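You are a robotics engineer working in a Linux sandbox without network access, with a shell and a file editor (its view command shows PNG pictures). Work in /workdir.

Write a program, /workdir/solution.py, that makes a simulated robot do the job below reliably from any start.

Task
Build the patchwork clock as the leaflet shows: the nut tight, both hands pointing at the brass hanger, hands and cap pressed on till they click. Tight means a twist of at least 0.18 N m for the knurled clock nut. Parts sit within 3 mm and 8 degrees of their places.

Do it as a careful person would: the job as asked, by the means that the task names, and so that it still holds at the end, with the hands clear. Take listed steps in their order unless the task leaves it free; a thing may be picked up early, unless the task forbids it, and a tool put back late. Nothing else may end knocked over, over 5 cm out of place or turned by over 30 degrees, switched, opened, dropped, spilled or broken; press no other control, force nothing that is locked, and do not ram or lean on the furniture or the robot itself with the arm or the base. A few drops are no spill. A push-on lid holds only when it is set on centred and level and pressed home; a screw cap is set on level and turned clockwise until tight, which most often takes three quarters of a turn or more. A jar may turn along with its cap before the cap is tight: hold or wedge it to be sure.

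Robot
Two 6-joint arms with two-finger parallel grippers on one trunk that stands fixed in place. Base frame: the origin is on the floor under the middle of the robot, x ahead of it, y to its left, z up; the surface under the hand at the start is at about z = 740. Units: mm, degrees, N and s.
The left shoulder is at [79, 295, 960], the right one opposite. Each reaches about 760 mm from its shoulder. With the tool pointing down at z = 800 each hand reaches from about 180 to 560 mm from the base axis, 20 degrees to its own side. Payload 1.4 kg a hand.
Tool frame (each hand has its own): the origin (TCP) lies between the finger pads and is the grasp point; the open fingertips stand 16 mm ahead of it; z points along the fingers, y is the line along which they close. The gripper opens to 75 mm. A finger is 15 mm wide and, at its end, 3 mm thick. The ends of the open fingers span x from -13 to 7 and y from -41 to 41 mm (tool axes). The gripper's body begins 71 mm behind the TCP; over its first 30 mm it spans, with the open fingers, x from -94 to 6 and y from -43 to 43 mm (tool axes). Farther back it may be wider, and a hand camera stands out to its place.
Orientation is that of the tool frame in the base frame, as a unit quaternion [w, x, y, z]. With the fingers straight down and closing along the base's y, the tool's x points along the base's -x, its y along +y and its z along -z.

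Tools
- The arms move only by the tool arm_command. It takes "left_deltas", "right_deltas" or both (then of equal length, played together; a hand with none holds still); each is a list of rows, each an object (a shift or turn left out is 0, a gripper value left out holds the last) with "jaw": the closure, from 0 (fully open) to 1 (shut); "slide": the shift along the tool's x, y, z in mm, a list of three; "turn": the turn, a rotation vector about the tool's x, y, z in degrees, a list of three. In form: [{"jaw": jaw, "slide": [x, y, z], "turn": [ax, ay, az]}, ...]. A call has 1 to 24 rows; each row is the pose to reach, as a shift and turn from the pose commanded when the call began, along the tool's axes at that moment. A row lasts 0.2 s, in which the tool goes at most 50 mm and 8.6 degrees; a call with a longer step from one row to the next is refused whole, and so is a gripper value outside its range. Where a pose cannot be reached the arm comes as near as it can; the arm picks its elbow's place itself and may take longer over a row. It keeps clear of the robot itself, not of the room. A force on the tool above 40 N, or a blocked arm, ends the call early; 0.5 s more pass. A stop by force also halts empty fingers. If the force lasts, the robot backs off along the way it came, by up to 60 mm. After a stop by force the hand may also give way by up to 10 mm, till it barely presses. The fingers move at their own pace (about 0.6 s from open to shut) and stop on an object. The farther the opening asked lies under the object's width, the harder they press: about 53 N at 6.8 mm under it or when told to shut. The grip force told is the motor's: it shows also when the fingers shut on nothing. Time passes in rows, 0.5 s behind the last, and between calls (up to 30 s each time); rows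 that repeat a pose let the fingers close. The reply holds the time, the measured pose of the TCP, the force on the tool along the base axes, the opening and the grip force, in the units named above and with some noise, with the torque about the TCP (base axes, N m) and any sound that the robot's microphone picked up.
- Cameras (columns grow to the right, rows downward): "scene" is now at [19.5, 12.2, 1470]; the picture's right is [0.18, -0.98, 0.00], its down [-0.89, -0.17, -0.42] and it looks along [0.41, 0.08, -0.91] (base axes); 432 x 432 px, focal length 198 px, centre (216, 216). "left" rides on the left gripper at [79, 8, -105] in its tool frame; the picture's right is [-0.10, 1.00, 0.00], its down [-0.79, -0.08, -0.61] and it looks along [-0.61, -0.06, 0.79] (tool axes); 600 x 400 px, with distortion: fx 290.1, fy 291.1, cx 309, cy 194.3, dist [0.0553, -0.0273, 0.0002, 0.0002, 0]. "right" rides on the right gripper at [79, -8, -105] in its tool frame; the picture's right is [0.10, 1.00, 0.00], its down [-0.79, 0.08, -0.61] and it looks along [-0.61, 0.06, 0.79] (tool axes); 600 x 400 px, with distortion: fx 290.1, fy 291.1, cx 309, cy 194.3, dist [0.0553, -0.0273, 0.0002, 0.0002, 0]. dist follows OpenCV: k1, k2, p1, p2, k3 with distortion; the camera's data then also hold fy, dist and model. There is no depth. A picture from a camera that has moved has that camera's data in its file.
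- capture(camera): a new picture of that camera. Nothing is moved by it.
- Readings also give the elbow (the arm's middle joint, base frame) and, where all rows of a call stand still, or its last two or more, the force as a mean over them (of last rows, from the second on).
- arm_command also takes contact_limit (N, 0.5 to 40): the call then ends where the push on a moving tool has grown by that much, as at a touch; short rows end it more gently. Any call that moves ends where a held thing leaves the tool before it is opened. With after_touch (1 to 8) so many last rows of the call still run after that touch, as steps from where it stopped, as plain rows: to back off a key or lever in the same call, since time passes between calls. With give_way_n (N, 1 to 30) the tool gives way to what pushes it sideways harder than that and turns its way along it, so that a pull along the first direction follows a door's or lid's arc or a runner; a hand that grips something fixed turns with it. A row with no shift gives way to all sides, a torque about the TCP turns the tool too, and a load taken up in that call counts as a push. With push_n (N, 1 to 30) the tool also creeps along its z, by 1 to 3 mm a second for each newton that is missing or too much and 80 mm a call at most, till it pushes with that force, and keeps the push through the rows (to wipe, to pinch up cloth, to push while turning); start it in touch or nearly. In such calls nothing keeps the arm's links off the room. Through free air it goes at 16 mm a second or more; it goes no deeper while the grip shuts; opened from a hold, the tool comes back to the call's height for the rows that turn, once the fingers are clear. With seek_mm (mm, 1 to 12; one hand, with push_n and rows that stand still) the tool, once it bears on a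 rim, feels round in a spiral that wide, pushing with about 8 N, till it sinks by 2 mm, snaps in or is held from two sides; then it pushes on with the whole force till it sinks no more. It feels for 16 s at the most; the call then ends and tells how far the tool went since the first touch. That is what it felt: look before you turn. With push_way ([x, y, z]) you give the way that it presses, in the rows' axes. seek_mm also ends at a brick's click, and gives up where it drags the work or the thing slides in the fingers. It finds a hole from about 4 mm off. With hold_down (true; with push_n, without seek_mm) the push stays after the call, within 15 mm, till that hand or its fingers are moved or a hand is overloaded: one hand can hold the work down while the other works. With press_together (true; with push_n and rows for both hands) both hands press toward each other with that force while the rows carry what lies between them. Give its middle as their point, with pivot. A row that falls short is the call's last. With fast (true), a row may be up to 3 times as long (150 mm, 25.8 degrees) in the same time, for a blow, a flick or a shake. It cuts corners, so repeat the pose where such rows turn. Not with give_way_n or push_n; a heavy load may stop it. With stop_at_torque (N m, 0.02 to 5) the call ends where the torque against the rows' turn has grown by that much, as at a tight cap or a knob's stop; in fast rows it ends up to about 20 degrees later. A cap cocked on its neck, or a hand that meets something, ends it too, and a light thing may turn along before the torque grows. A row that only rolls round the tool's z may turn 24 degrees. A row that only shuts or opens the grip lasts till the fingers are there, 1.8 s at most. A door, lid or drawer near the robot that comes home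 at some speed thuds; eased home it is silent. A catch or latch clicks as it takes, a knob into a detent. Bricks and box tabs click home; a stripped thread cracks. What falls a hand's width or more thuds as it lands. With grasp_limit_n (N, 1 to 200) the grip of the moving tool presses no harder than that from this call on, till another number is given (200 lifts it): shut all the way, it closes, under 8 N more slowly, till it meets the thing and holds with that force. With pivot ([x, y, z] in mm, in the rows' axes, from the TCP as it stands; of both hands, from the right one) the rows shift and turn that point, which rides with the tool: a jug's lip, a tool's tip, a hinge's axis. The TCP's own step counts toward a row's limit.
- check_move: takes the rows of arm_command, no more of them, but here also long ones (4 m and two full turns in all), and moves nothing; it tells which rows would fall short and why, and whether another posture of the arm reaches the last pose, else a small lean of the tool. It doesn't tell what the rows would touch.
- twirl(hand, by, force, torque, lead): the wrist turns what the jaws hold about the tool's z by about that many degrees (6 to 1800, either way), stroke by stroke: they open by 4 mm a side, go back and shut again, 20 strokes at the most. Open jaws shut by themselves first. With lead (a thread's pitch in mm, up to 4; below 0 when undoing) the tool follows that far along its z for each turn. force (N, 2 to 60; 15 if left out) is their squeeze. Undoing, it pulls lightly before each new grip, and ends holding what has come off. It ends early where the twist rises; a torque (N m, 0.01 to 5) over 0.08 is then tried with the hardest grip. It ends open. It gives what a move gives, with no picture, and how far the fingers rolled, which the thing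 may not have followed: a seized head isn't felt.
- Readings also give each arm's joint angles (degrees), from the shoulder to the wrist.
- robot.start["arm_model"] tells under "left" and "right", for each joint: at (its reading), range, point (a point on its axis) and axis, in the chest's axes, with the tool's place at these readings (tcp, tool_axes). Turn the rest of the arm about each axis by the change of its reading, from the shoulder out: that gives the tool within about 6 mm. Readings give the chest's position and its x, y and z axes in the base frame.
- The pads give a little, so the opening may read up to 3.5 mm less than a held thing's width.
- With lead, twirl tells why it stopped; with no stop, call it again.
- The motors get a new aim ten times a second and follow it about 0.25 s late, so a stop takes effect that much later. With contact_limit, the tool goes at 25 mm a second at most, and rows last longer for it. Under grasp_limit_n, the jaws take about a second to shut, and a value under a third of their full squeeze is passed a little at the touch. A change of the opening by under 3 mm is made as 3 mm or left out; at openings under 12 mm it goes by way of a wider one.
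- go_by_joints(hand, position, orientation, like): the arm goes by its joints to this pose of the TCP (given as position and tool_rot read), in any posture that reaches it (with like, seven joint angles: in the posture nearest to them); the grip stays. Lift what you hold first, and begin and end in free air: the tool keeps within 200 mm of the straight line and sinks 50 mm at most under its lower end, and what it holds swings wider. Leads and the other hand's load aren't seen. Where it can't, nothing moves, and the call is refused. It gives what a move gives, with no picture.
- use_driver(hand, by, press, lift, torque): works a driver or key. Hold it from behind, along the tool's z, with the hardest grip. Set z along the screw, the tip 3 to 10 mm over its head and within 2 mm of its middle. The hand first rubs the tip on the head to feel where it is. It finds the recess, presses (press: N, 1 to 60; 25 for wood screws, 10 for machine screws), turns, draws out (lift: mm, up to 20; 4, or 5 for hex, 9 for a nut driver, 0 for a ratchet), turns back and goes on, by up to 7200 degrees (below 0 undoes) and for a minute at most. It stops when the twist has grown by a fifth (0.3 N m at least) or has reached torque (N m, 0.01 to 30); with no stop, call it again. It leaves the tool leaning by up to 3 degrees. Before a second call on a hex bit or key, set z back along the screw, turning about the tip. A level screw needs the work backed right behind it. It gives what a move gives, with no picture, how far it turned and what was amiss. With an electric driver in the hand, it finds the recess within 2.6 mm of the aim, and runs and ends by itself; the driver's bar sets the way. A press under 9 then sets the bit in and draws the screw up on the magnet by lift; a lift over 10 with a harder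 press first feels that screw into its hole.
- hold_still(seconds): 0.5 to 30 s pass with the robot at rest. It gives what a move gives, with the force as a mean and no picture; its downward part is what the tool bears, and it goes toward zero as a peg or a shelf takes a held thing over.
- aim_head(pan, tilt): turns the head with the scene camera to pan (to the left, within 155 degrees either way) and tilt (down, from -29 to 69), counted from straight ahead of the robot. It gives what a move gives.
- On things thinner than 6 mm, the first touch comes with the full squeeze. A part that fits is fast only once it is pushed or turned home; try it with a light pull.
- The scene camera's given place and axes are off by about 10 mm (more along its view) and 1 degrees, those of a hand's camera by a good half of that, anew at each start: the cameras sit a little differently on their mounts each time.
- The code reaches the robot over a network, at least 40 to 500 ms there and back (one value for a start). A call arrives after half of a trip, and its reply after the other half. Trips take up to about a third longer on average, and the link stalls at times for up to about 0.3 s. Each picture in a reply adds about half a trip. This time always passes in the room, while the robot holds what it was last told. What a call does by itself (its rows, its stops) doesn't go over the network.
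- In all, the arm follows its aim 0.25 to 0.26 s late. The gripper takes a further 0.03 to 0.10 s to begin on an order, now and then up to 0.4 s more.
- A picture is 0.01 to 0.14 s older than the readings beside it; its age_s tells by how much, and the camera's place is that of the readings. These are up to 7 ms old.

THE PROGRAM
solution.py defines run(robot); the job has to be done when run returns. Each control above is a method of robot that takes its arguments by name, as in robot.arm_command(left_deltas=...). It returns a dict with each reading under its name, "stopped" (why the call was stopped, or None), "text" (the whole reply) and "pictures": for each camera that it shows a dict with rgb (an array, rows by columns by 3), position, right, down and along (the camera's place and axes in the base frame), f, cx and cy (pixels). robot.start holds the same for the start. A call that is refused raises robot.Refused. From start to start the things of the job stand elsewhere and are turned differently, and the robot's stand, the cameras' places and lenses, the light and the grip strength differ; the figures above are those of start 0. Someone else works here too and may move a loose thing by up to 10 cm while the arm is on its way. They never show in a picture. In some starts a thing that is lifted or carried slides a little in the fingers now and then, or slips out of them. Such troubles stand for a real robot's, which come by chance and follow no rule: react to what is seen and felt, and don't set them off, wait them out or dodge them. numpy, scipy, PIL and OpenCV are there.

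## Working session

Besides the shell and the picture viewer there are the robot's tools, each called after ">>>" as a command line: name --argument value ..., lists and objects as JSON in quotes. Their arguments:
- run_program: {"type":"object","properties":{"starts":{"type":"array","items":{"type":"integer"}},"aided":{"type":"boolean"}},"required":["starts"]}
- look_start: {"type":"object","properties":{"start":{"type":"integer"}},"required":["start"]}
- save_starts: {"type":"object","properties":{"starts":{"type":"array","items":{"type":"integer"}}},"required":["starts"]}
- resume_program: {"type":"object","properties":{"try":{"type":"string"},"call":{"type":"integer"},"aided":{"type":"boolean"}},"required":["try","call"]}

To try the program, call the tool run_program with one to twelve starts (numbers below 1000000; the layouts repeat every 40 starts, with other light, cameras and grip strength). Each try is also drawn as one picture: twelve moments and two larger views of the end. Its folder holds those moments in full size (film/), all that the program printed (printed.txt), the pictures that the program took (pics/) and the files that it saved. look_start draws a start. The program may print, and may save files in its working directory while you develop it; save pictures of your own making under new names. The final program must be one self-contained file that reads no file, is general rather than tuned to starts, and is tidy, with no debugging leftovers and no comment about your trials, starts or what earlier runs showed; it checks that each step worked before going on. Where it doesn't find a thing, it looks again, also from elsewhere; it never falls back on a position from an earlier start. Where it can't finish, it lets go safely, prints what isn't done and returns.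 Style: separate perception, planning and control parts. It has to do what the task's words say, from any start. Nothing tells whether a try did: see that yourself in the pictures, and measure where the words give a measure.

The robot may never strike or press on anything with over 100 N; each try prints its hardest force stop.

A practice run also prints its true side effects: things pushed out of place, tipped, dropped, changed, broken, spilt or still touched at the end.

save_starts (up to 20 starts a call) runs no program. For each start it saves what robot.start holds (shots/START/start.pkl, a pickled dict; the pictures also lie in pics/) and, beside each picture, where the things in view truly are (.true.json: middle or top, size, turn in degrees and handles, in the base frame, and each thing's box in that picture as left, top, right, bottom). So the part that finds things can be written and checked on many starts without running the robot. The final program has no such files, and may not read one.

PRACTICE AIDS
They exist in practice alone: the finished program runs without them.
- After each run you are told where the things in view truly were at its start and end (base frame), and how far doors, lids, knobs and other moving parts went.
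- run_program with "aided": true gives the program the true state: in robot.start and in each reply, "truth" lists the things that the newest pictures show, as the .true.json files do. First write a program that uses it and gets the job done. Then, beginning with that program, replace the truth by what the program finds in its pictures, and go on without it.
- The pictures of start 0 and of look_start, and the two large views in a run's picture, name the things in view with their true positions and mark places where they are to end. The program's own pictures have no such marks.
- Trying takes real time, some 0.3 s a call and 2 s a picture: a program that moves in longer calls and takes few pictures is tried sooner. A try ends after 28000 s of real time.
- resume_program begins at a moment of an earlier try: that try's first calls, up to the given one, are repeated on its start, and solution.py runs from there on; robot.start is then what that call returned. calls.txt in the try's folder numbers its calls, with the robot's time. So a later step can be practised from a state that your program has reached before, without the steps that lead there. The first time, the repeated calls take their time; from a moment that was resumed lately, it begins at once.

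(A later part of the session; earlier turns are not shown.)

View /workdir/tmp/a.png

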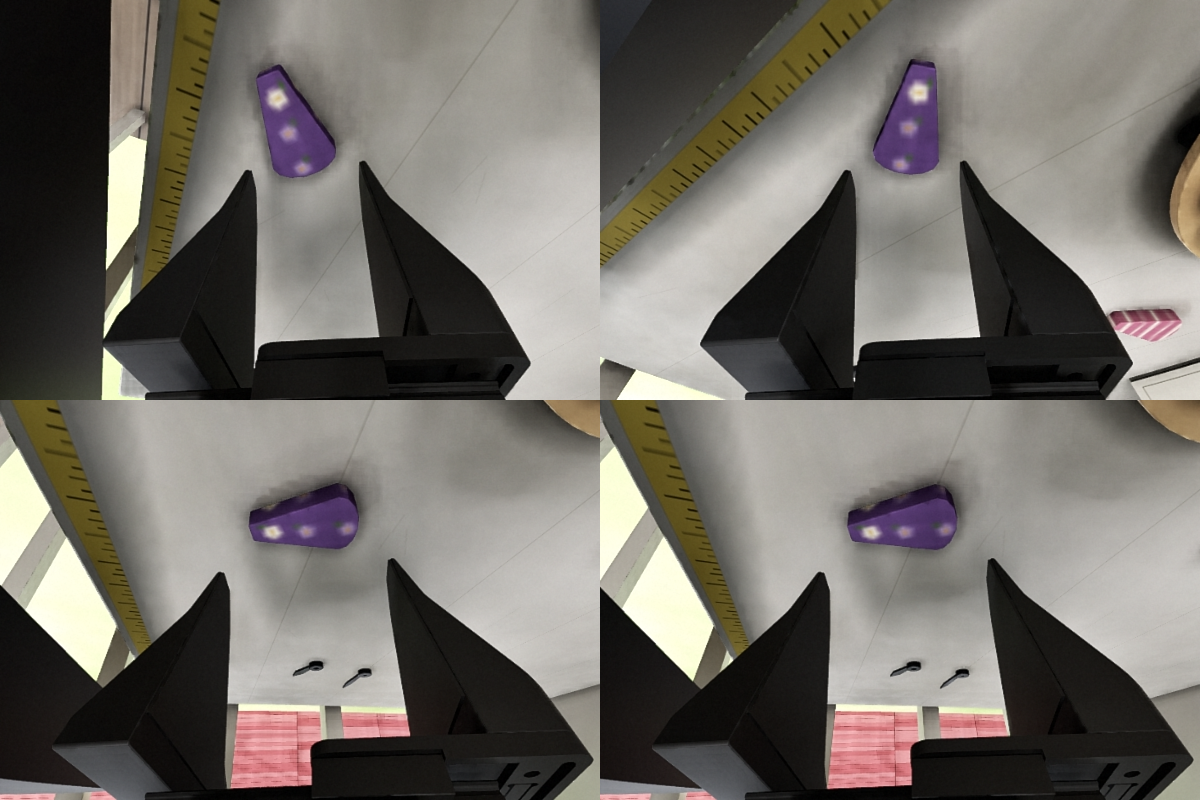

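```bash
cd /workdir; wc -l src/*.py; df -h . | tail -1; cat src/e_control.py
```

```text
   194 src/a_geometry.py
   116 src/b_shapes.py
   620 src/c_perception.py
   539 src/d_planning.py
   279 src/e_control.py
   737 src/f_task.py
  2485 total
/dev/vda        252G  8.9G   73G  11% /


# ======================================================================== control


class Trouble(Exception):
    """A step did not go as planned."""


class Stopped(Trouble):
    """The robot ended a move early."""


class Moved(Trouble):
    """A loose part is not where it was seen."""


class Arm:
    """One arm, driven joint by joint so that friction and springiness can be made up for."""

    FRICTION = np.array([0.4, 0.33, 0.33, 0.65, 0.7, 0.62])     # degrees by which an unloaded joint trails its command
    LINK_MASSES = np.array([1.0, 1.0, 1.2])                     # kg: upper arm, forearm and hand
    STIFFNESS = np.array([80.0, 80, 80, 10, 10, 10])            # N m per radian
    LEAST_STEP = np.array([0.55, 0.7, 0.8, 0.65, 0.6, 0.6])     # the least by which each is sure to break loose
    PLAY = 0.12                                                 # degrees lost between a motor and its link
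    BASE, SHOULDER, PITCH = TRIMMERS = [0, 1, 3]                # the joints that make the fine moves

    def __init__(self, robot, side):
        self.robot, self.side, self.kin = robot, side, Kinematics(side)
        self.note(robot.start)
        picture = robot.start["pictures"][side]
        axes = nearest_rotation(np.column_stack([picture["right"], picture["down"], picture["along"]]))
        self.mount = self.kin.forward(self.reading).inverse() @ Pose(picture["position"], axes)
        self.white = table_colour(picture["rgb"])
        self.command = self.reading.copy()
        self.in_step = False                                    # whether self.command is known to be the robot's
        self.way = np.zeros(6)                                  # the way each joint was last driven
        self.bias = np.zeros(6)                                 # command less reading where a joint is slack
        self.lag = np.zeros(6)                                  # how much more than its friction it trails in a move
        self.step_lag = np.full(6, -0.05)                       # and in a short step
        self.sounds = ""

    def note(self, reply):
        """Takes the readings of a reply; the joint angles are refined by the finer reading of the tool's pose."""
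        side, kin = self.side, self.kin
        q = kin.joints_from_reading(reply[side + "_joint angles"])
        error = kin.forward(q).step_to(Pose(reply[side + "_position"], from_quaternion(reply[side + "_tool_rot"])))
        weight = np.repeat([10.0, 20.0], 3)
        rows = np.vstack([kin.jacobian(q) * weight[:, None], 25 * np.eye(6)])
        self.reading = q + np.linalg.lstsq(rows, np.r_[error * weight, np.zeros(6)], rcond=None)[0]
        self.opening = float(np.clip(reply[side + "_grip_width"], 0, FULL_OPENING))
        self.force = np.array(reply.get(side + "_mean force", reply[side + "_wrist_force"]))
        self.torque = np.array(reply[side + "_ft_torque"])

    @property
    def q(self):
        return self.reading + self.kin.offsets

    @property
    def tool(self):
        return self.kin.forward(self.q)

    @property
    def slack(self):
        """The command under which no joint pushes either way."""
        return self.reading + self.bias

    @property
    def twist_felt(self):
        """The clockwise twist (N m) beyond the last joint's friction: the lesser of two ways to reckon it."""
        spring = np.radians(self.command - self.slack)[5] * self.STIFFNESS[5]
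        return min(spring, self.torque[2]) - np.radians(self.FRICTION[5]) * self.STIFFNESS[5]

    @property
    def heard_click(self):
        return "snap" in self.sounds or "click" in self.sounds

    def friction(self, q=None):
        """Degrees by which each joint trails its command; the shoulder and the elbow the more, the more they bear."""
        tool, points, axes = self.kin.chain(self.q if q is None else q)
        middles = (points[[1, 2, 4]] + [points[2], points[3], tool.p]) / 2
        moments = [self.LINK_MASSES[j - 1:] @ np.cross(axes[j], middles[j - 1:] - points[j])[:, 2] for j in (1, 2)]
        return self.FRICTION + np.r_[0, 0.0012 * np.abs(moments), 0, 0, 0]

    def look(self):
        picture = self.robot.capture(camera=self.side)["pictures"][self.side]
        return View(picture, self.reading, self.tool, self.mount, self.opening, self.white)

    @staticmethod
    def row(change):
        return {"slide": change.p.tolist(), "turn": to_rotvec(change.R).tolist()}

    def send(self, commands, jaw=None, **options):
        """Plays joint commands as rows of tool poses."""
        kin, rows, last = self.kin, [], self.command
        for command in np.clip(commands, kin.low - [0, 0, 6, 1, 1, 1], kin.high + 1):
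            step = kin.forward(last).step_to(kin.forward(command))
            count = int(max(np.linalg.norm(step[:3]) / 42, np.linalg.norm(step[3:]) / 7.5,
                            (abs(command - last) / [8, 8, 8, 6, 6, 8]).max())) + 1
            rows += list(np.linspace(last, command, count + 1)[1:])
            last = command
        for first in range(0, len(rows), 24):
            origin = kin.forward(self.command).inverse()
            deltas = [self.row(origin @ kin.forward(row)) for row in rows[first:first + 24]]
            if jaw is not None:
                deltas[0]["jaw"] = float(jaw)
            try:
                reply = self.robot.arm_command(**{self.side + "_deltas": deltas}, **options)
            except self.robot.Refused as refusal:
                raise Trouble(f"a move of the {self.side} arm was refused: {refusal}")
            self.note(reply)
            self.sounds += reply["text"]
            self.command = rows[first:first + 24][-1]
            if reply["stopped"]:
                self.command, self.way, self.in_step = self.slack, np.zeros(6), False
                raise Stopped(f"the {self.side} arm stopped: {reply['stopped']}")

    def can_reach(self, tools, opening):
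        """Asks the robot whether its body leaves the way clear to these poses, coming from farther out."""
        origin = self.kin.forward(self.command).inverse()
        way = [Pose([340, tools[0].p[1], 900], tools[0].R), *tools]
        rows = [self.row(origin @ self.kin.forward(self.kin.inverse(tool) - self.kin.offsets)) for tool in way]
        rows[0]["jaw"] = 1 - opening / FULL_OPENING
        return "robot's body" not in self.robot.check_move(**{self.side + "_deltas": rows})["text"]

    def get_in_step(self):
        """Gives the arm an absolute command for where it stands, so that its command is known again."""
        command = np.clip(self.slack, self.kin.low + 1, self.kin.high - 1)
        pose = self.kin.forward(command)
        try:
            self.note(self.robot.go_by_joints(hand=self.side, position=pose.p.tolist(), orientation=to_quaternion(pose.R),
                                              like=self.kin.reading_from_joints(command)))
        except self.robot.Refused:
            command = self.command
        self.command, self.way, self.in_step = command, np.zeros(6), True

    def lead(self, path):
        """Commands, a row for each joint waypoint, that lead each joint by its friction and the wrist by a row."""
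        at, commands = self.reading, []
        first = command = np.clip(self.command, self.slack - self.friction(), self.slack + self.friction())
        for q in path:
            goal = q - self.kin.offsets
            moves = abs(goal - at) > 0.08
            self.way = np.where(moves, np.sign(goal - at), self.way)
            at = np.where(moves, goal, at)
            command = np.where(moves, goal + self.bias + self.way * (self.friction(q) + self.lag), command)
            commands.append(command)
        commands = np.array([first] + commands)
        commands[:-1, 3:] = commands[1:, 3:]
        return list(commands)

    def learn(self, lag, error, gain):
        """Shares the error of each driven joint out between its bias and its lag."""
        self.bias[:] = np.clip(self.bias + gain / 2 * error, -0.5, 0.5)
        lag[:] = np.clip(lag + gain / 2 * self.way * error, -0.35, 0.35)

    def follow(self, path, rest=3, jaw=None, learning=True):
        before, commands = self.reading, self.lead(path)
        self.send(commands + commands[-1:] * rest, jaw)
        if rest >= 3 and learning:
            error = np.clip(self.command - self.slack - self.way * (self.friction() + self.lag), -0.4, 0.4)
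            self.learn(self.lag, error * ((self.reading - before) * self.way > 0.5), 0.3)

    def line(self, goal, step=5.0, free=True):
        """Takes the tool straight to a pose, by so many millimetres a row; free: whether it is sure to touch nothing."""
        start = self.tool
        change = start.step_to(goal)
        turns = self.kin.nearest(goal, FINGERTIP) - self.q
        count = int(max(np.linalg.norm(change[:3]), 4 * abs(turns[:5]).max(), abs(turns[5])) / step) + 1
        self.follow([self.kin.nearest(start.nudged(change * share), FINGERTIP)
                     for share in np.linspace(0, 1, count + 1)[1:]], learning=free)

    def relax(self):
        self.send([self.slack] * 2)
        self.way = np.zeros(6)

    def rise(self, height, rest=3):
        """Lets go of any push and goes straight up, gently at first."""
        start = self.tool
        heights = [h for h in (1, 2.5, 5, 8) if h < height] + list(np.arange(12, height, 7)) + [height]
        path = [self.kin.nearest(start.raised(h), FINGERTIP) for h in heights]
        self.relax()
        self.follow(path, rest)

    def step(self, turns, ways):
        """Turns joints a little, each arriving the given way, if need be after backing off. The rest stay slack."""
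        slack, goal, friction = self.slack, self.reading + turns, self.friction()
        run_up = np.maximum(self.LEAST_STEP - turns * ways, 0)
        backs = (run_up > 0) & (ways != 0)
        backs[self.SHOULDER] &= ways[self.SHOULDER] > 0
        away = slack - backs * ways * (np.maximum(run_up, self.LEAST_STEP) + friction + self.lag)
        there = slack + turns + ways * (friction + self.step_lag)
        self.send([away] * (2 if backs.any() else 1) + [there] * 4 + [slack + turns])
        self.way = ways
        self.learn(self.step_lag, np.clip(goal - self.reading, -0.3, 0.3) * abs(ways), 0.4)

    def trims(self, point, place):
        """The turns of the trimming joints that take a point on the tool to a place, and the shift by each degree."""
        here, turns = self.tool(point), np.zeros(6)
        rates = self.kin.jacobian(self.q, here)[:3]
        turns[self.TRIMMERS] = np.linalg.solve(rates[:, self.TRIMMERS], place - here)
        return turns, rates

    def misses(self, point, place):
        """For each joint, its share in how far a point on the tool would miss a place if the shoulder lowered it."""
        turns, rates = self.trims(point, place)
        lowering = rates[:, self.SHOULDER] / rates[2, self.SHOULDER]
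        return abs(turns) * np.linalg.norm(rates - np.outer(lowering, rates[2]), axis=0)

    def poise(self, point, place, gaps, tolerance, retreat=UP):
        """Hovers so that the shoulder alone will land a point of the tool on a place.

        gaps: the least and the greatest height over it; retreat: the way in which there is room to back off.
        """
        learnt = self.bias.copy(), self.step_lag.copy()
        for leeway in [0] * 6 + [0.3, 0.3, 0.6, 1, 1.5]:
            turns, rates = self.trims(point, place)
            drop = -rates[2, self.SHOULDER]
            gap, ways = turns[self.SHOULDER] * drop, np.zeros(6)
            if gaps[0] - leeway <= gap <= gaps[1] + leeway:
                ways = np.where(np.asarray(retreat) @ rates > 0, -1.0, 1.0)
                ways *= self.misses(point, place) > tolerance + leeway
                if not ways.any():
                    return
            else:
                turns[self.SHOULDER] -= np.mean(gaps) / drop
                ways[self.SHOULDER] = np.sign(turns[self.SHOULDER])
            self.step(turns * abs(ways), ways)
        self.bias, self.step_lag = learnt
        raise Trouble(f"something is in the way of the {self.side} hand")

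    def sink(self, point, height):
        """Lowers a point on the tool to a height, or against what stops it, by the shoulder alone."""
        here, start = self.tool(point), self.slack
        self.way = np.eye(6)[self.SHOULDER]
        start += self.way * (self.friction() + self.lag)
        goal = start + self.way * (height - here[2]) / self.kin.jacobian(self.q, here)[2, self.SHOULDER]
        self.send(list(np.linspace(start, goal, int(abs(height - here[2]) / 3) + 2)) + [goal] * 2)

    def wind_up(self, point, force, torque=(0, 0, 0), q=None):
        """By how much each joint's command must lead for a point on the tool to push (N) and twist (N m) so hard."""
        q = self.q if q is None else q
        J = self.kin.jacobian(q, self.kin.forward(q)(point))
        return np.degrees((np.degrees(J[:3].T @ force) / 1000 + J[3:].T @ torque) / self.STIFFNESS)

    def ease_to(self, goal, rows=3):
        self.send(list(np.linspace(self.command, goal, rows + 1)[1:]) + [goal] * 2)

    def drag(self, point, shift, pull):
        """Slides a point of the tool over what it rests on, pressing lightly, against a friction of so many N."""
        turns, _ = self.trims(point, self.tool(point) + shift)
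        self.way = np.sign(turns)
        self.way[self.SHOULDER] = -1 if turns[self.SHOULDER] < -0.15 else 1
        turns[[self.BASE, self.PITCH]] += self.PLAY * self.way[[self.BASE, self.PITCH]]
        spring = self.wind_up(point, pull * shift / np.linalg.norm(shift) - 2.0 * UP)
        self.ease_to(self.slack + turns + spring + self.way * (self.friction() + self.lag))

    def press(self, point, force, torque=(0, 0, 0), rows=3):
        spring = self.wind_up(point, force, torque)
        self.way = np.sign(spring) * (abs(spring) > 0.3)
        self.ease_to(self.slack + spring + np.clip(spring, -0.5, 0.5) * [0, 1, 1, 0, 0, 0], rows)

    def let_up(self, point):
        """Takes a hard push off gradually."""
        self.press(point, -3 * UP, rows=6)

    def twist(self, point, angle, push=0.0, shift=np.zeros(3), **options):
        """Turns the tool about the upright through a point on it, while that point pushes down or shifts."""
        start, axis = self.tool, Pose(self.tool(point))
        path = [self.kin.nearest(axis @ level_pose(shift * min(4 * share, 1), angle * share) @ axis.inverse() @ start, point)
                for share in np.linspace(0, 1, int(abs(angle) / 7) + 2)[1:]]
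        commands = [command + self.wind_up(point, -push * UP, q=q) for command, q in zip(self.lead(path), [self.q] + path)]
        self.send(commands + commands[-1:] * 2, **options)

    def open(self, opening):
        self.send([self.command] * 2, 1 - min(opening, FULL_OPENING) / FULL_OPENING)

    def squeeze(self, force):
        self.send([self.command] * 4, 1, grasp_limit_n=force)
```

```bash
cd /workdir; cat src/a_geometry.py; cat hooks.py; cat ed.py; cat build.py; cat main_all.py
```

```text
import itertools

import cv2
import numpy as np
from scipy.optimize import least_squares

# ======================================================================== geometry

UP = np.array([0.0, 0.0, 1.0])
TOOL_DOWN = np.diag([-1.0, 1.0, -1.0])


def rot_x(deg):
    c, s = np.cos(np.radians(deg)), np.sin(np.radians(deg))
    return np.array([[1, 0, 0], [0, c, -s], [0, s, c]])


def rot_y(deg):
    c, s = np.cos(np.radians(deg)), np.sin(np.radians(deg))
    return np.array([[c, 0, s], [0, 1, 0], [-s, 0, c]])


def rot_z(deg):
    c, s = np.cos(np.radians(deg)), np.sin(np.radians(deg))
    return np.array([[c, -s, 0], [s, c, 0], [0, 0, 1]])


def from_rotvec(deg):
    return cv2.Rodrigues(np.radians(np.asarray(deg, float)))[0]


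def to_rotvec(R):
    axis = np.array([R[2, 1] - R[1, 2], R[0, 2] - R[2, 0], R[1, 0] - R[0, 1]]) / 2
    sine, cosine = np.linalg.norm(axis), (np.trace(R) - 1) / 2
    if sine < 1e-4 and cosine < 0:
        return np.degrees(cv2.Rodrigues(R)[0].ravel())
    return axis * np.degrees(np.arctan2(sine, cosine)) / max(sine, 1e-12)


def from_quaternion(quat):
    w, *v = np.asarray(quat, float) / np.linalg.norm(quat)
    K = np.array([[0, -v[2], v[1]], [v[2], 0, -v[0]], [-v[1], v[0], 0]])
    return np.eye(3) + 2 * w * K + 2 * K @ K


def to_quaternion(R):
    turn = np.radians(to_rotvec(R))
    angle = np.linalg.norm(turn)
    return [float(np.cos(angle / 2)), *map(float, turn * np.sin(angle / 2) / max(angle, 1e-12))]


def nearest_rotation(M):
    u, _, v = np.linalg.svd(M)
    return u @ v


def wrap(deg):
    return (deg + 180.0) % 360.0 - 180.0


def bearing(v):
    return float(np.degrees(np.arctan2(v[1], v[0])))


def flat_distance(a, b):
    return float(np.hypot(a[0] - b[0], a[1] - b[1]))


class Pose:
    """A rigid frame: origin p (mm) and axes R (columns) in its parent frame."""

    def __init__(self, p=(0, 0, 0), R=None):
        self.p = np.array(p, float)
        self.R = np.eye(3) if R is None else R

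    def __matmul__(self, other):
        return Pose(self.p + self.R @ other.p, self.R @ other.R)

    def __call__(self, points):
        return np.asarray(points, float) @ self.R.T + self.p

    def inverse(self):
        return Pose(-self.R.T @ self.p, self.R.T)

    def shifted(self, offset):
        return Pose(self.p + offset, self.R)

    def raised(self, height):
        return self.shifted(UP * height)

    def nudged(self, step):
        """Shifted by step[:3] and turned about its own origin by step[3:], in the parent's axes."""
        return Pose(self.p + step[:3], from_rotvec(step[3:]) @ self.R)

    def step_to(self, other):
        return np.r_[other.p - self.p, to_rotvec(other.R @ self.R.T)]

    @property
    def yaw(self):
        return bearing(self.R[:, 0])

    @property
    def tilt(self):
        return float(np.degrees(np.arccos(np.clip(self.R[2, 2], -1, 1))))


def level_pose(p, yaw):
    return Pose(p, rot_z(yaw))


class Kinematics:
    """Closed-form kinematics of one arm. Joints: base, shoulder, elbow, wrist pitch, wrist yaw, roll."""

    SHOULDER_OUT = 20.0
    UPPER_ARM = 264.0
    FOREARM = np.array([245.0, 0.0, 60.0])
    WRIST = 74.0
    HAND = np.array([166.3, 0.0, -44.0])
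    FLANGE_TO_TOOL = np.array([[0.0, 0, 1], [0, 1, 0], [-1, 0, 0]])

    def __init__(self, side):
        self.sign = 1 if side == "right" else -1
        self.base = np.array([60.0, -300.0 * self.sign, 960.0])
        self.low = np.array([-148.0, -88, -62, -88, -88, -118])    # the elbow is kept from straightening
        self.high = np.array([148.0, 118, 85, 88, 88, 118])
        self.offsets = np.zeros(6)      # true joint angles less the readings

    def joints_from_reading(self, angles):
        s = self.sign
        return np.array([s * angles[0], angles[1], angles[3] - 90, angles[4], s * (90 - angles[5]), s * angles[6]])

    def reading_from_joints(self, q):
        s = self.sign
        return [float(v) for v in (s * q[0], q[1], 0, q[2] + 90, q[3], 90 - s * q[4], s * q[5])]

    def chain(self, q):
        """The tool's pose, and a point and the direction of each joint's axis."""
        R1 = rot_z(q[0])
        R2 = R1 @ rot_y(q[1])
        R3 = R2 @ rot_y(q[2])
        R4 = R3 @ rot_y(q[3])
        R5 = R4 @ rot_z(q[4])
        R6 = R5 @ rot_x(q[5])
        shoulder = self.base + R1[:, 0] * self.SHOULDER_OUT
        elbow = shoulder + R2[:, 2] * self.UPPER_ARM
        pitch = elbow + R3 @ self.FOREARM
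        wrist = pitch + R4[:, 0] * self.WRIST
        points = np.array([self.base, shoulder, elbow, pitch, wrist, wrist])
        axes = np.array([UP, R1[:, 1], R1[:, 1], R1[:, 1], R4[:, 2], R5[:, 0]])
        return Pose(wrist + R6 @ self.HAND, R6 @ self.FLANGE_TO_TOOL), points, axes

    def forward(self, q):
        return self.chain(q)[0]

    def jacobian(self, q, point=None):
        """Shift of a point on the tool (mm) and turn of the tool (degrees) for each degree of each joint."""
        tool, points, axes = self.chain(q)
        point = tool.p if point is None else point
        return np.vstack([np.cross(axes, point - points).T * np.pi / 180, axes.T])

    def inverse(self, tool):
        """The joints for a pose, whatever their ranges; the arm is stretched out toward a pose beyond its reach."""
        flange = tool.R @ self.FLANGE_TO_TOOL.T
        wrist = tool.p - flange @ self.HAND - self.base
        q1 = bearing(wrist)
        M = rot_z(-q1) @ flange
        pitch = np.arctan2(-M[2, 0], M[0, 0])
        x = np.hypot(wrist[0], wrist[1]) - self.SHOULDER_OUT - self.WRIST * np.cos(pitch)
        z = wrist[2] + self.WRIST * np.sin(pitch)
        a, b = self.UPPER_ARM, np.hypot(*self.FOREARM[::2])
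        span = min(max(np.hypot(x, z), 40), a + b - 0.1)
        q2 = np.arctan2(x, z) - np.arccos((a * a + span * span - b * b) / (2 * a * span))
        q3 = np.pi - np.arccos((a * a + b * b - span * span) / (2 * a * b)) - np.arctan2(*self.FOREARM[::2])
        q5, q6 = np.arcsin(min(max(M[1, 0], -1), 1)), np.arctan2(-M[1, 2], M[1, 1])
        return np.r_[q1, np.degrees([q2, q3, pitch - q2 - q3, q5, q6])]

    def margin(self, q):
        """Degrees left to the nearest end of a joint's range."""
        return float(min((q - self.offsets - self.low).min(), (self.high + self.offsets - q).min()))

    def nearest(self, tool, point):
        """Joints for a pose; where it is out of reach, the tool leans so that the point on it keeps its place."""
        q, low, high = self.inverse(tool), self.low + self.offsets + 3, self.high + self.offsets - 3
        if self.margin(q) >= 3:
            return q
        q, weight = np.clip(q, low, high), np.array([1, 1, 1, 0.15, 0.15, 0.15])
        for _ in range(15):
            now = self.forward(q)
            error = np.r_[tool(point) - now(point), to_rotvec(tool.R @ now.R.T)] * weight
            J = self.jacobian(q, now(point)) * weight[:, None]
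            pull = J.T @ error
            J[:, ((q <= low) & (pull < 0)) | ((q >= high) & (pull > 0))] = 0
            q = np.clip(q + np.clip(np.linalg.solve(J.T @ J + 0.01 * np.eye(6), J.T @ error), -8, 8), low, high)
        return q
def hooks():
    def rel(b): return b.scene.plate.inverse() @ b.hold.where
    def on_seat(b):
        r = rel(b)
        if b.hold.kind.is_petal: r = min(PETAL_SEATS, key=lambda s: np.linalg.norm(s.p - r.p)).inverse() @ r
        return pz(r)
    def true_rel(b):
        T = getattr(SPY, 'truth', None) or []
        P = [t for t in T if 'plate' in t['name']]
        if not P: return ''
        y = P[0]['yaw'] + 90; P = level_pose([*(np.array(P[0]['centre'][:2]) - 15 * rot_z(y)[:2, 0]), 764], y)
        t = min(T, key=lambda t: np.linalg.norm(np.array(t['centre']) - b.hold.where.p) + 99 * (b.hold.kind.name.split()[0] not in t['name']))
        r = P.inverse() @ level_pose(np.array(t['centre']) - UP * t['size'][2] / 2, t['yaw'] + 90)
        if b.hold.kind.is_hand: r = r @ Pose([-(b.hold.kind.radius - 9) / 2, 0, 0])
        if b.hold.kind.is_petal: r = min(PETAL_SEATS, key=lambda s: np.linalg.norm(s.p - r.p)).inverse() @ r
        return f'TRUE {r.p.round(1)} {r.yaw:.0f} tilt {t["tilt"]}'
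    wrap_('Builder', 'take_stock', None, lambda r, c, b: (log('offsets', [a.kin.offsets for a in b.arms], 'plate', b.scene.plate.p, b.scene.plate.yaw), [log(' part', p.kind.name, p.pose.p, round(p.pose.yaw)) for p in b.scene.loose]))
    wrap_(None, 'plan_carry', lambda *a, **k: (checkpoint(B, 'plan ' + (a[2][0].kind.name if a[2] else '-')), time.process_time())[1],
          lambda r, c, *a, **k: log('PLAN', r and (r.part.kind.name, r.start.arm.side, 'lean', r.start.grip.lean, 'exact', r.start.grip.exact, 'cramp %.0f' % r.start.cramp, 'from', r.part.pose.p, 'to', r.end.pose.p, 'seat' if r.seat else 'RELAY', 'q', r.start.q.round(), r.end.q.round()), '%.1fs' % (time.process_time() - c)))
    wrap_('Builder', 'sight_part', lambda b, arm, part: part.pose, lambda r, c, b, arm, part: log(' sight', c.step_to(r)))
    wrap_('Hold', 'measure', None, lambda r, c, h, v, *a, **k: log('  hold', pz(h.tool_for(Pose()).inverse().inverse() @ h.grip.tool.inverse()), 'ag %.2f' % h.agreement, 'w', h.arm.opening))
    wrap_('Builder', 'sight_plate', lambda b, *a, **k: b.scene.plate, lambda r, c, b, *a, **k: log('  plate', c.step_to(b.scene.plate)))
    wrap_('Builder', 'observe', None, lambda r, c, b, *a, **k: log(' on seat', on_seat(b), true_rel(b)))
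    wrap_('Arm', 'can_reach', None, lambda r, c, *a, **k: log('  can_reach', r))
    wrap_('Arm', 'step', lambda a, t, w: a.reading.copy(), lambda r, c, a, t, w: log('   step', *[f'J{j+1}{"+" if w[j] > 0 else "-"} want {t[j]:.2f} got {a.reading[j] - c[j]:.2f} (bias {a.bias[j]:.2f} lag {a.step_lag[j]:.2f})' for j in np.flatnonzero(w)], 'others %.2f' % abs((a.reading - c)[w == 0]).max()))
    wrap_('Arm', 'poise', lambda *a: SPY.n, lambda r, c, a, p, place, *x: log('  poised in', SPY.n - c, a.misses(p, place)[[0, 3]], 'gap %.1f' % (a.tool(p)[2] - place[2])))
    wrap_('Search', 'next_stroke', None, lambda r, c, s, o, h, *a: log(' STROKE from', o, 'to', s.end[:2], 'handy', h[:2]))
    wrap_('Arm', 'drag', lambda a, *x: a.reading.copy(), lambda r, c, a, p, sh, f: log('   drag pull %.1f' % f, 'moved', a.reading - c))
    wrap_('Arm', 'line', None, lambda r, c, a, goal, *x, **k: log('   line miss', goal.step_to(a.tool), 'F', a.force))
    wrap_('Arm', 'sink', None, lambda r, c, a, p, h, *x, **k: log('  sink left %.2f' % (a.tool(p)[2] - h), B.hold and on_seat(B)))
    wrap_('Arm', 'squeeze', None, lambda r, c, a, f: log(' squeeze', a.opening))
    wrap_('Builder', 'travel', None, lambda r, c, b, a, goal, *x, **k: log('  travel miss', a.side, goal.step_to(a.tool)))
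    for n in ('pick', 'set_down', 'fit_petal', 'find_rib', 'pass_step', 'release', 'fit_on_shaft', 'free_hands', 'search', 'inspect', 'review_plate', 'sweep', 'slide_plate', 'set_hand', 'tighten', 'press_on'):
        wrap_('Builder', n, lambda b, *a, n=n, **k: (log(n.upper()), n.startswith('fit') and checkpoint(b, n)), None)
    wrap_(None, 'find_strays', None, lambda r, c, v, k, *a: log(' STRAYS', k.name, [(p.p, round(p.tilt), round(p.yaw)) for p in r]))
    wrap_('Builder', 'carry')
    wrap_('Builder', 'lower', None, lambda r, c, b, **k: log('LOWERED', on_seat(b), true_rel(b)))
    wrap_('Hold', 'correct_height', None, lambda r, c, h, e: log('  corrected %.2f' % e))
    wrap_('Arm', 'press', None, lambda r, c, a, p, f, *x, **k: log('PRESS', f[2], 'F', a.force, 'at', B.scene.plate.inverse()(a.tool(p)), 'lead %.0f' % (a.kin.forward(a.command).p - a.kin.forward(a.reading).p)[2], 'w', a.opening))
    wrap_('Builder', 'tighten', lambda b: checkpoint(b, 'tighten'))
    wrap_('Builder', 'press_on', lambda b, k: checkpoint(b, 'press_on ' + k.name))
    wrap_('Builder', 'snug_up', None, lambda r, c, b, a, m: log('SNUG', r, '%.2f' % a.twist_felt))
    wrap_('Builder', 'calibrate', None, lambda r, c, b, v: log('CALIBRATE', r))
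    wrap_('Arm', 'twist', None, lambda r, c, a, p, ang, push=0, **k: push and log('TWIST', ang, push, 'J6 defl %.2f' % (a.command - a.slack)[5], 'T', a.torque, 'F', a.force, 'w', a.opening, 'at', B.scene.plate.inverse()(a.tool(p))))
    wrap_('Builder', 'grip_on_shaft', None, lambda r, c, b, st, f: log('GRIP', b.scene.plate.inverse()(st.arm.tool(r)), 'yaw %.1f' % b.scene.plate.yaw, tr('plate', 'd clock nut')))
    wrap_('Builder', 'shows_seated', None, lambda r, c, b, s, kind, *a, **k: log(' SEATED', kind.name, r, len(s), b.scene.skews.get(kind, '')))
    wrap_(None, 'fit_part', None, lambda r, c, v, kind, start, *a, **k: log('    fit', kind.name, fz(r), (start.inverse() @ r.pose).p, to_rotvec(start.R.T @ r.pose.R)))
    wrap_(None, 'fit_plate', None, lambda r, c, *a, **k: log('    fit plate', fz(r)) if B.scene.loose or B.scene.built else None)
HOOKS.append(hooks)
_run = run
def run(robot):
    global SPY, B, STATE
    _, STATE_N, STATE = min(STATES, key=lambda s: abs(s[0] - robot.start.get('clock', 0))) if STATES and robot.start.get('clock', 1) > 0.5 else (0, 0, None)
    SPY = Spy(robot, STATE_N); install(); t = time.process_time()
    try:
        if STATE:
            B = load_state(zlib.decompress(base64.b64decode(STATE)), SPY)
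            log('RESUMED', robot.start.get('clock'))
        else:
            B = Builder(SPY)
        main(B)
    except Exception:
        log(traceback.format_exc()); print(traceback.format_exc()[-200:])
    try: checkpoint(B, 'end')
    except Exception as e: print('no checkpoint', e)
    print('calls', SPY.n, 'clock', SPY.clock, 'cpu %.0f' % (time.process_time() - t))
def tr(*names): return [(t['centre'], t['yaw'], t['tilt']) for n in names for t in getattr(SPY, 'truth', []) if n in t['name']]
def sub(f,a,b,cnt=1):
    s=open(f).read();assert a in s,(f,a);open(f,'w').write(s.replace(a,b,cnt))
def between(f,a,b,new):
    s=open(f).read();i=s.index(a);j=s.index(b,i) if b else len(s);open(f,'w').write(s[:i]+new+s[j:])
A,B,C,D,E,F=['/workdir/src/'+n for n in ('a_geometry.py','b_shapes.py','c_perception.py','d_planning.py','e_control.py','f_task.py')]
#!/usr/bin/env python
"""build.py [main.py] [run:call ...]  ->  solution.py with the dev harness; 'final' -> the clean file"""
import sys,glob,base64,zlib,re
src=''.join(open(f).read() for f in sorted(glob.glob('/workdir/src/*.py')))
if sys.argv[1:]==['final']:
    open('/workdir/solution.py','w').write(src);sys.exit()
main=[a for a in sys.argv[1:] if a.endswith('.py')] or ['main_all.py'];states=[]
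for a in sys.argv[1:]:
    if ':' in a:
        run,n=a.split(':');d='/workdir/runs/'+run
        clock=int(re.search(r'\[%s (\d+)s\] CHECKPOINT'%n,open(d+'/log.txt').read())[1])
        states.append((clock,int(n),base64.b64encode(zlib.compress(open(f'{d}/state_{n}.pkl','rb').read())).decode()))
open('/workdir/solution.py','w').write(src+open('/workdir/harness.py').read()+'STATES=%r\n'%states+open('/workdir/hooks.py').read()+open(main[0]).read())
LIMIT = 1700
def main(b):
    try:
        if not STATE: b.take_stock()
        b.build()
    except Trouble as e: print('stopping:', e)
    b.withdraw()
    left = b.scene.unfinished()
    print("not done: " + ", ".join(kind.name for kind in left) if left else "the clock is built", b.scene.skews and {k.name[:4]: round(v, 1) for k, v in b.scene.skews.items()})
    if b.scene.plate is not None:
        b.look_around(b.scene.level_plate.p, 2)
        b.withdraw()
```

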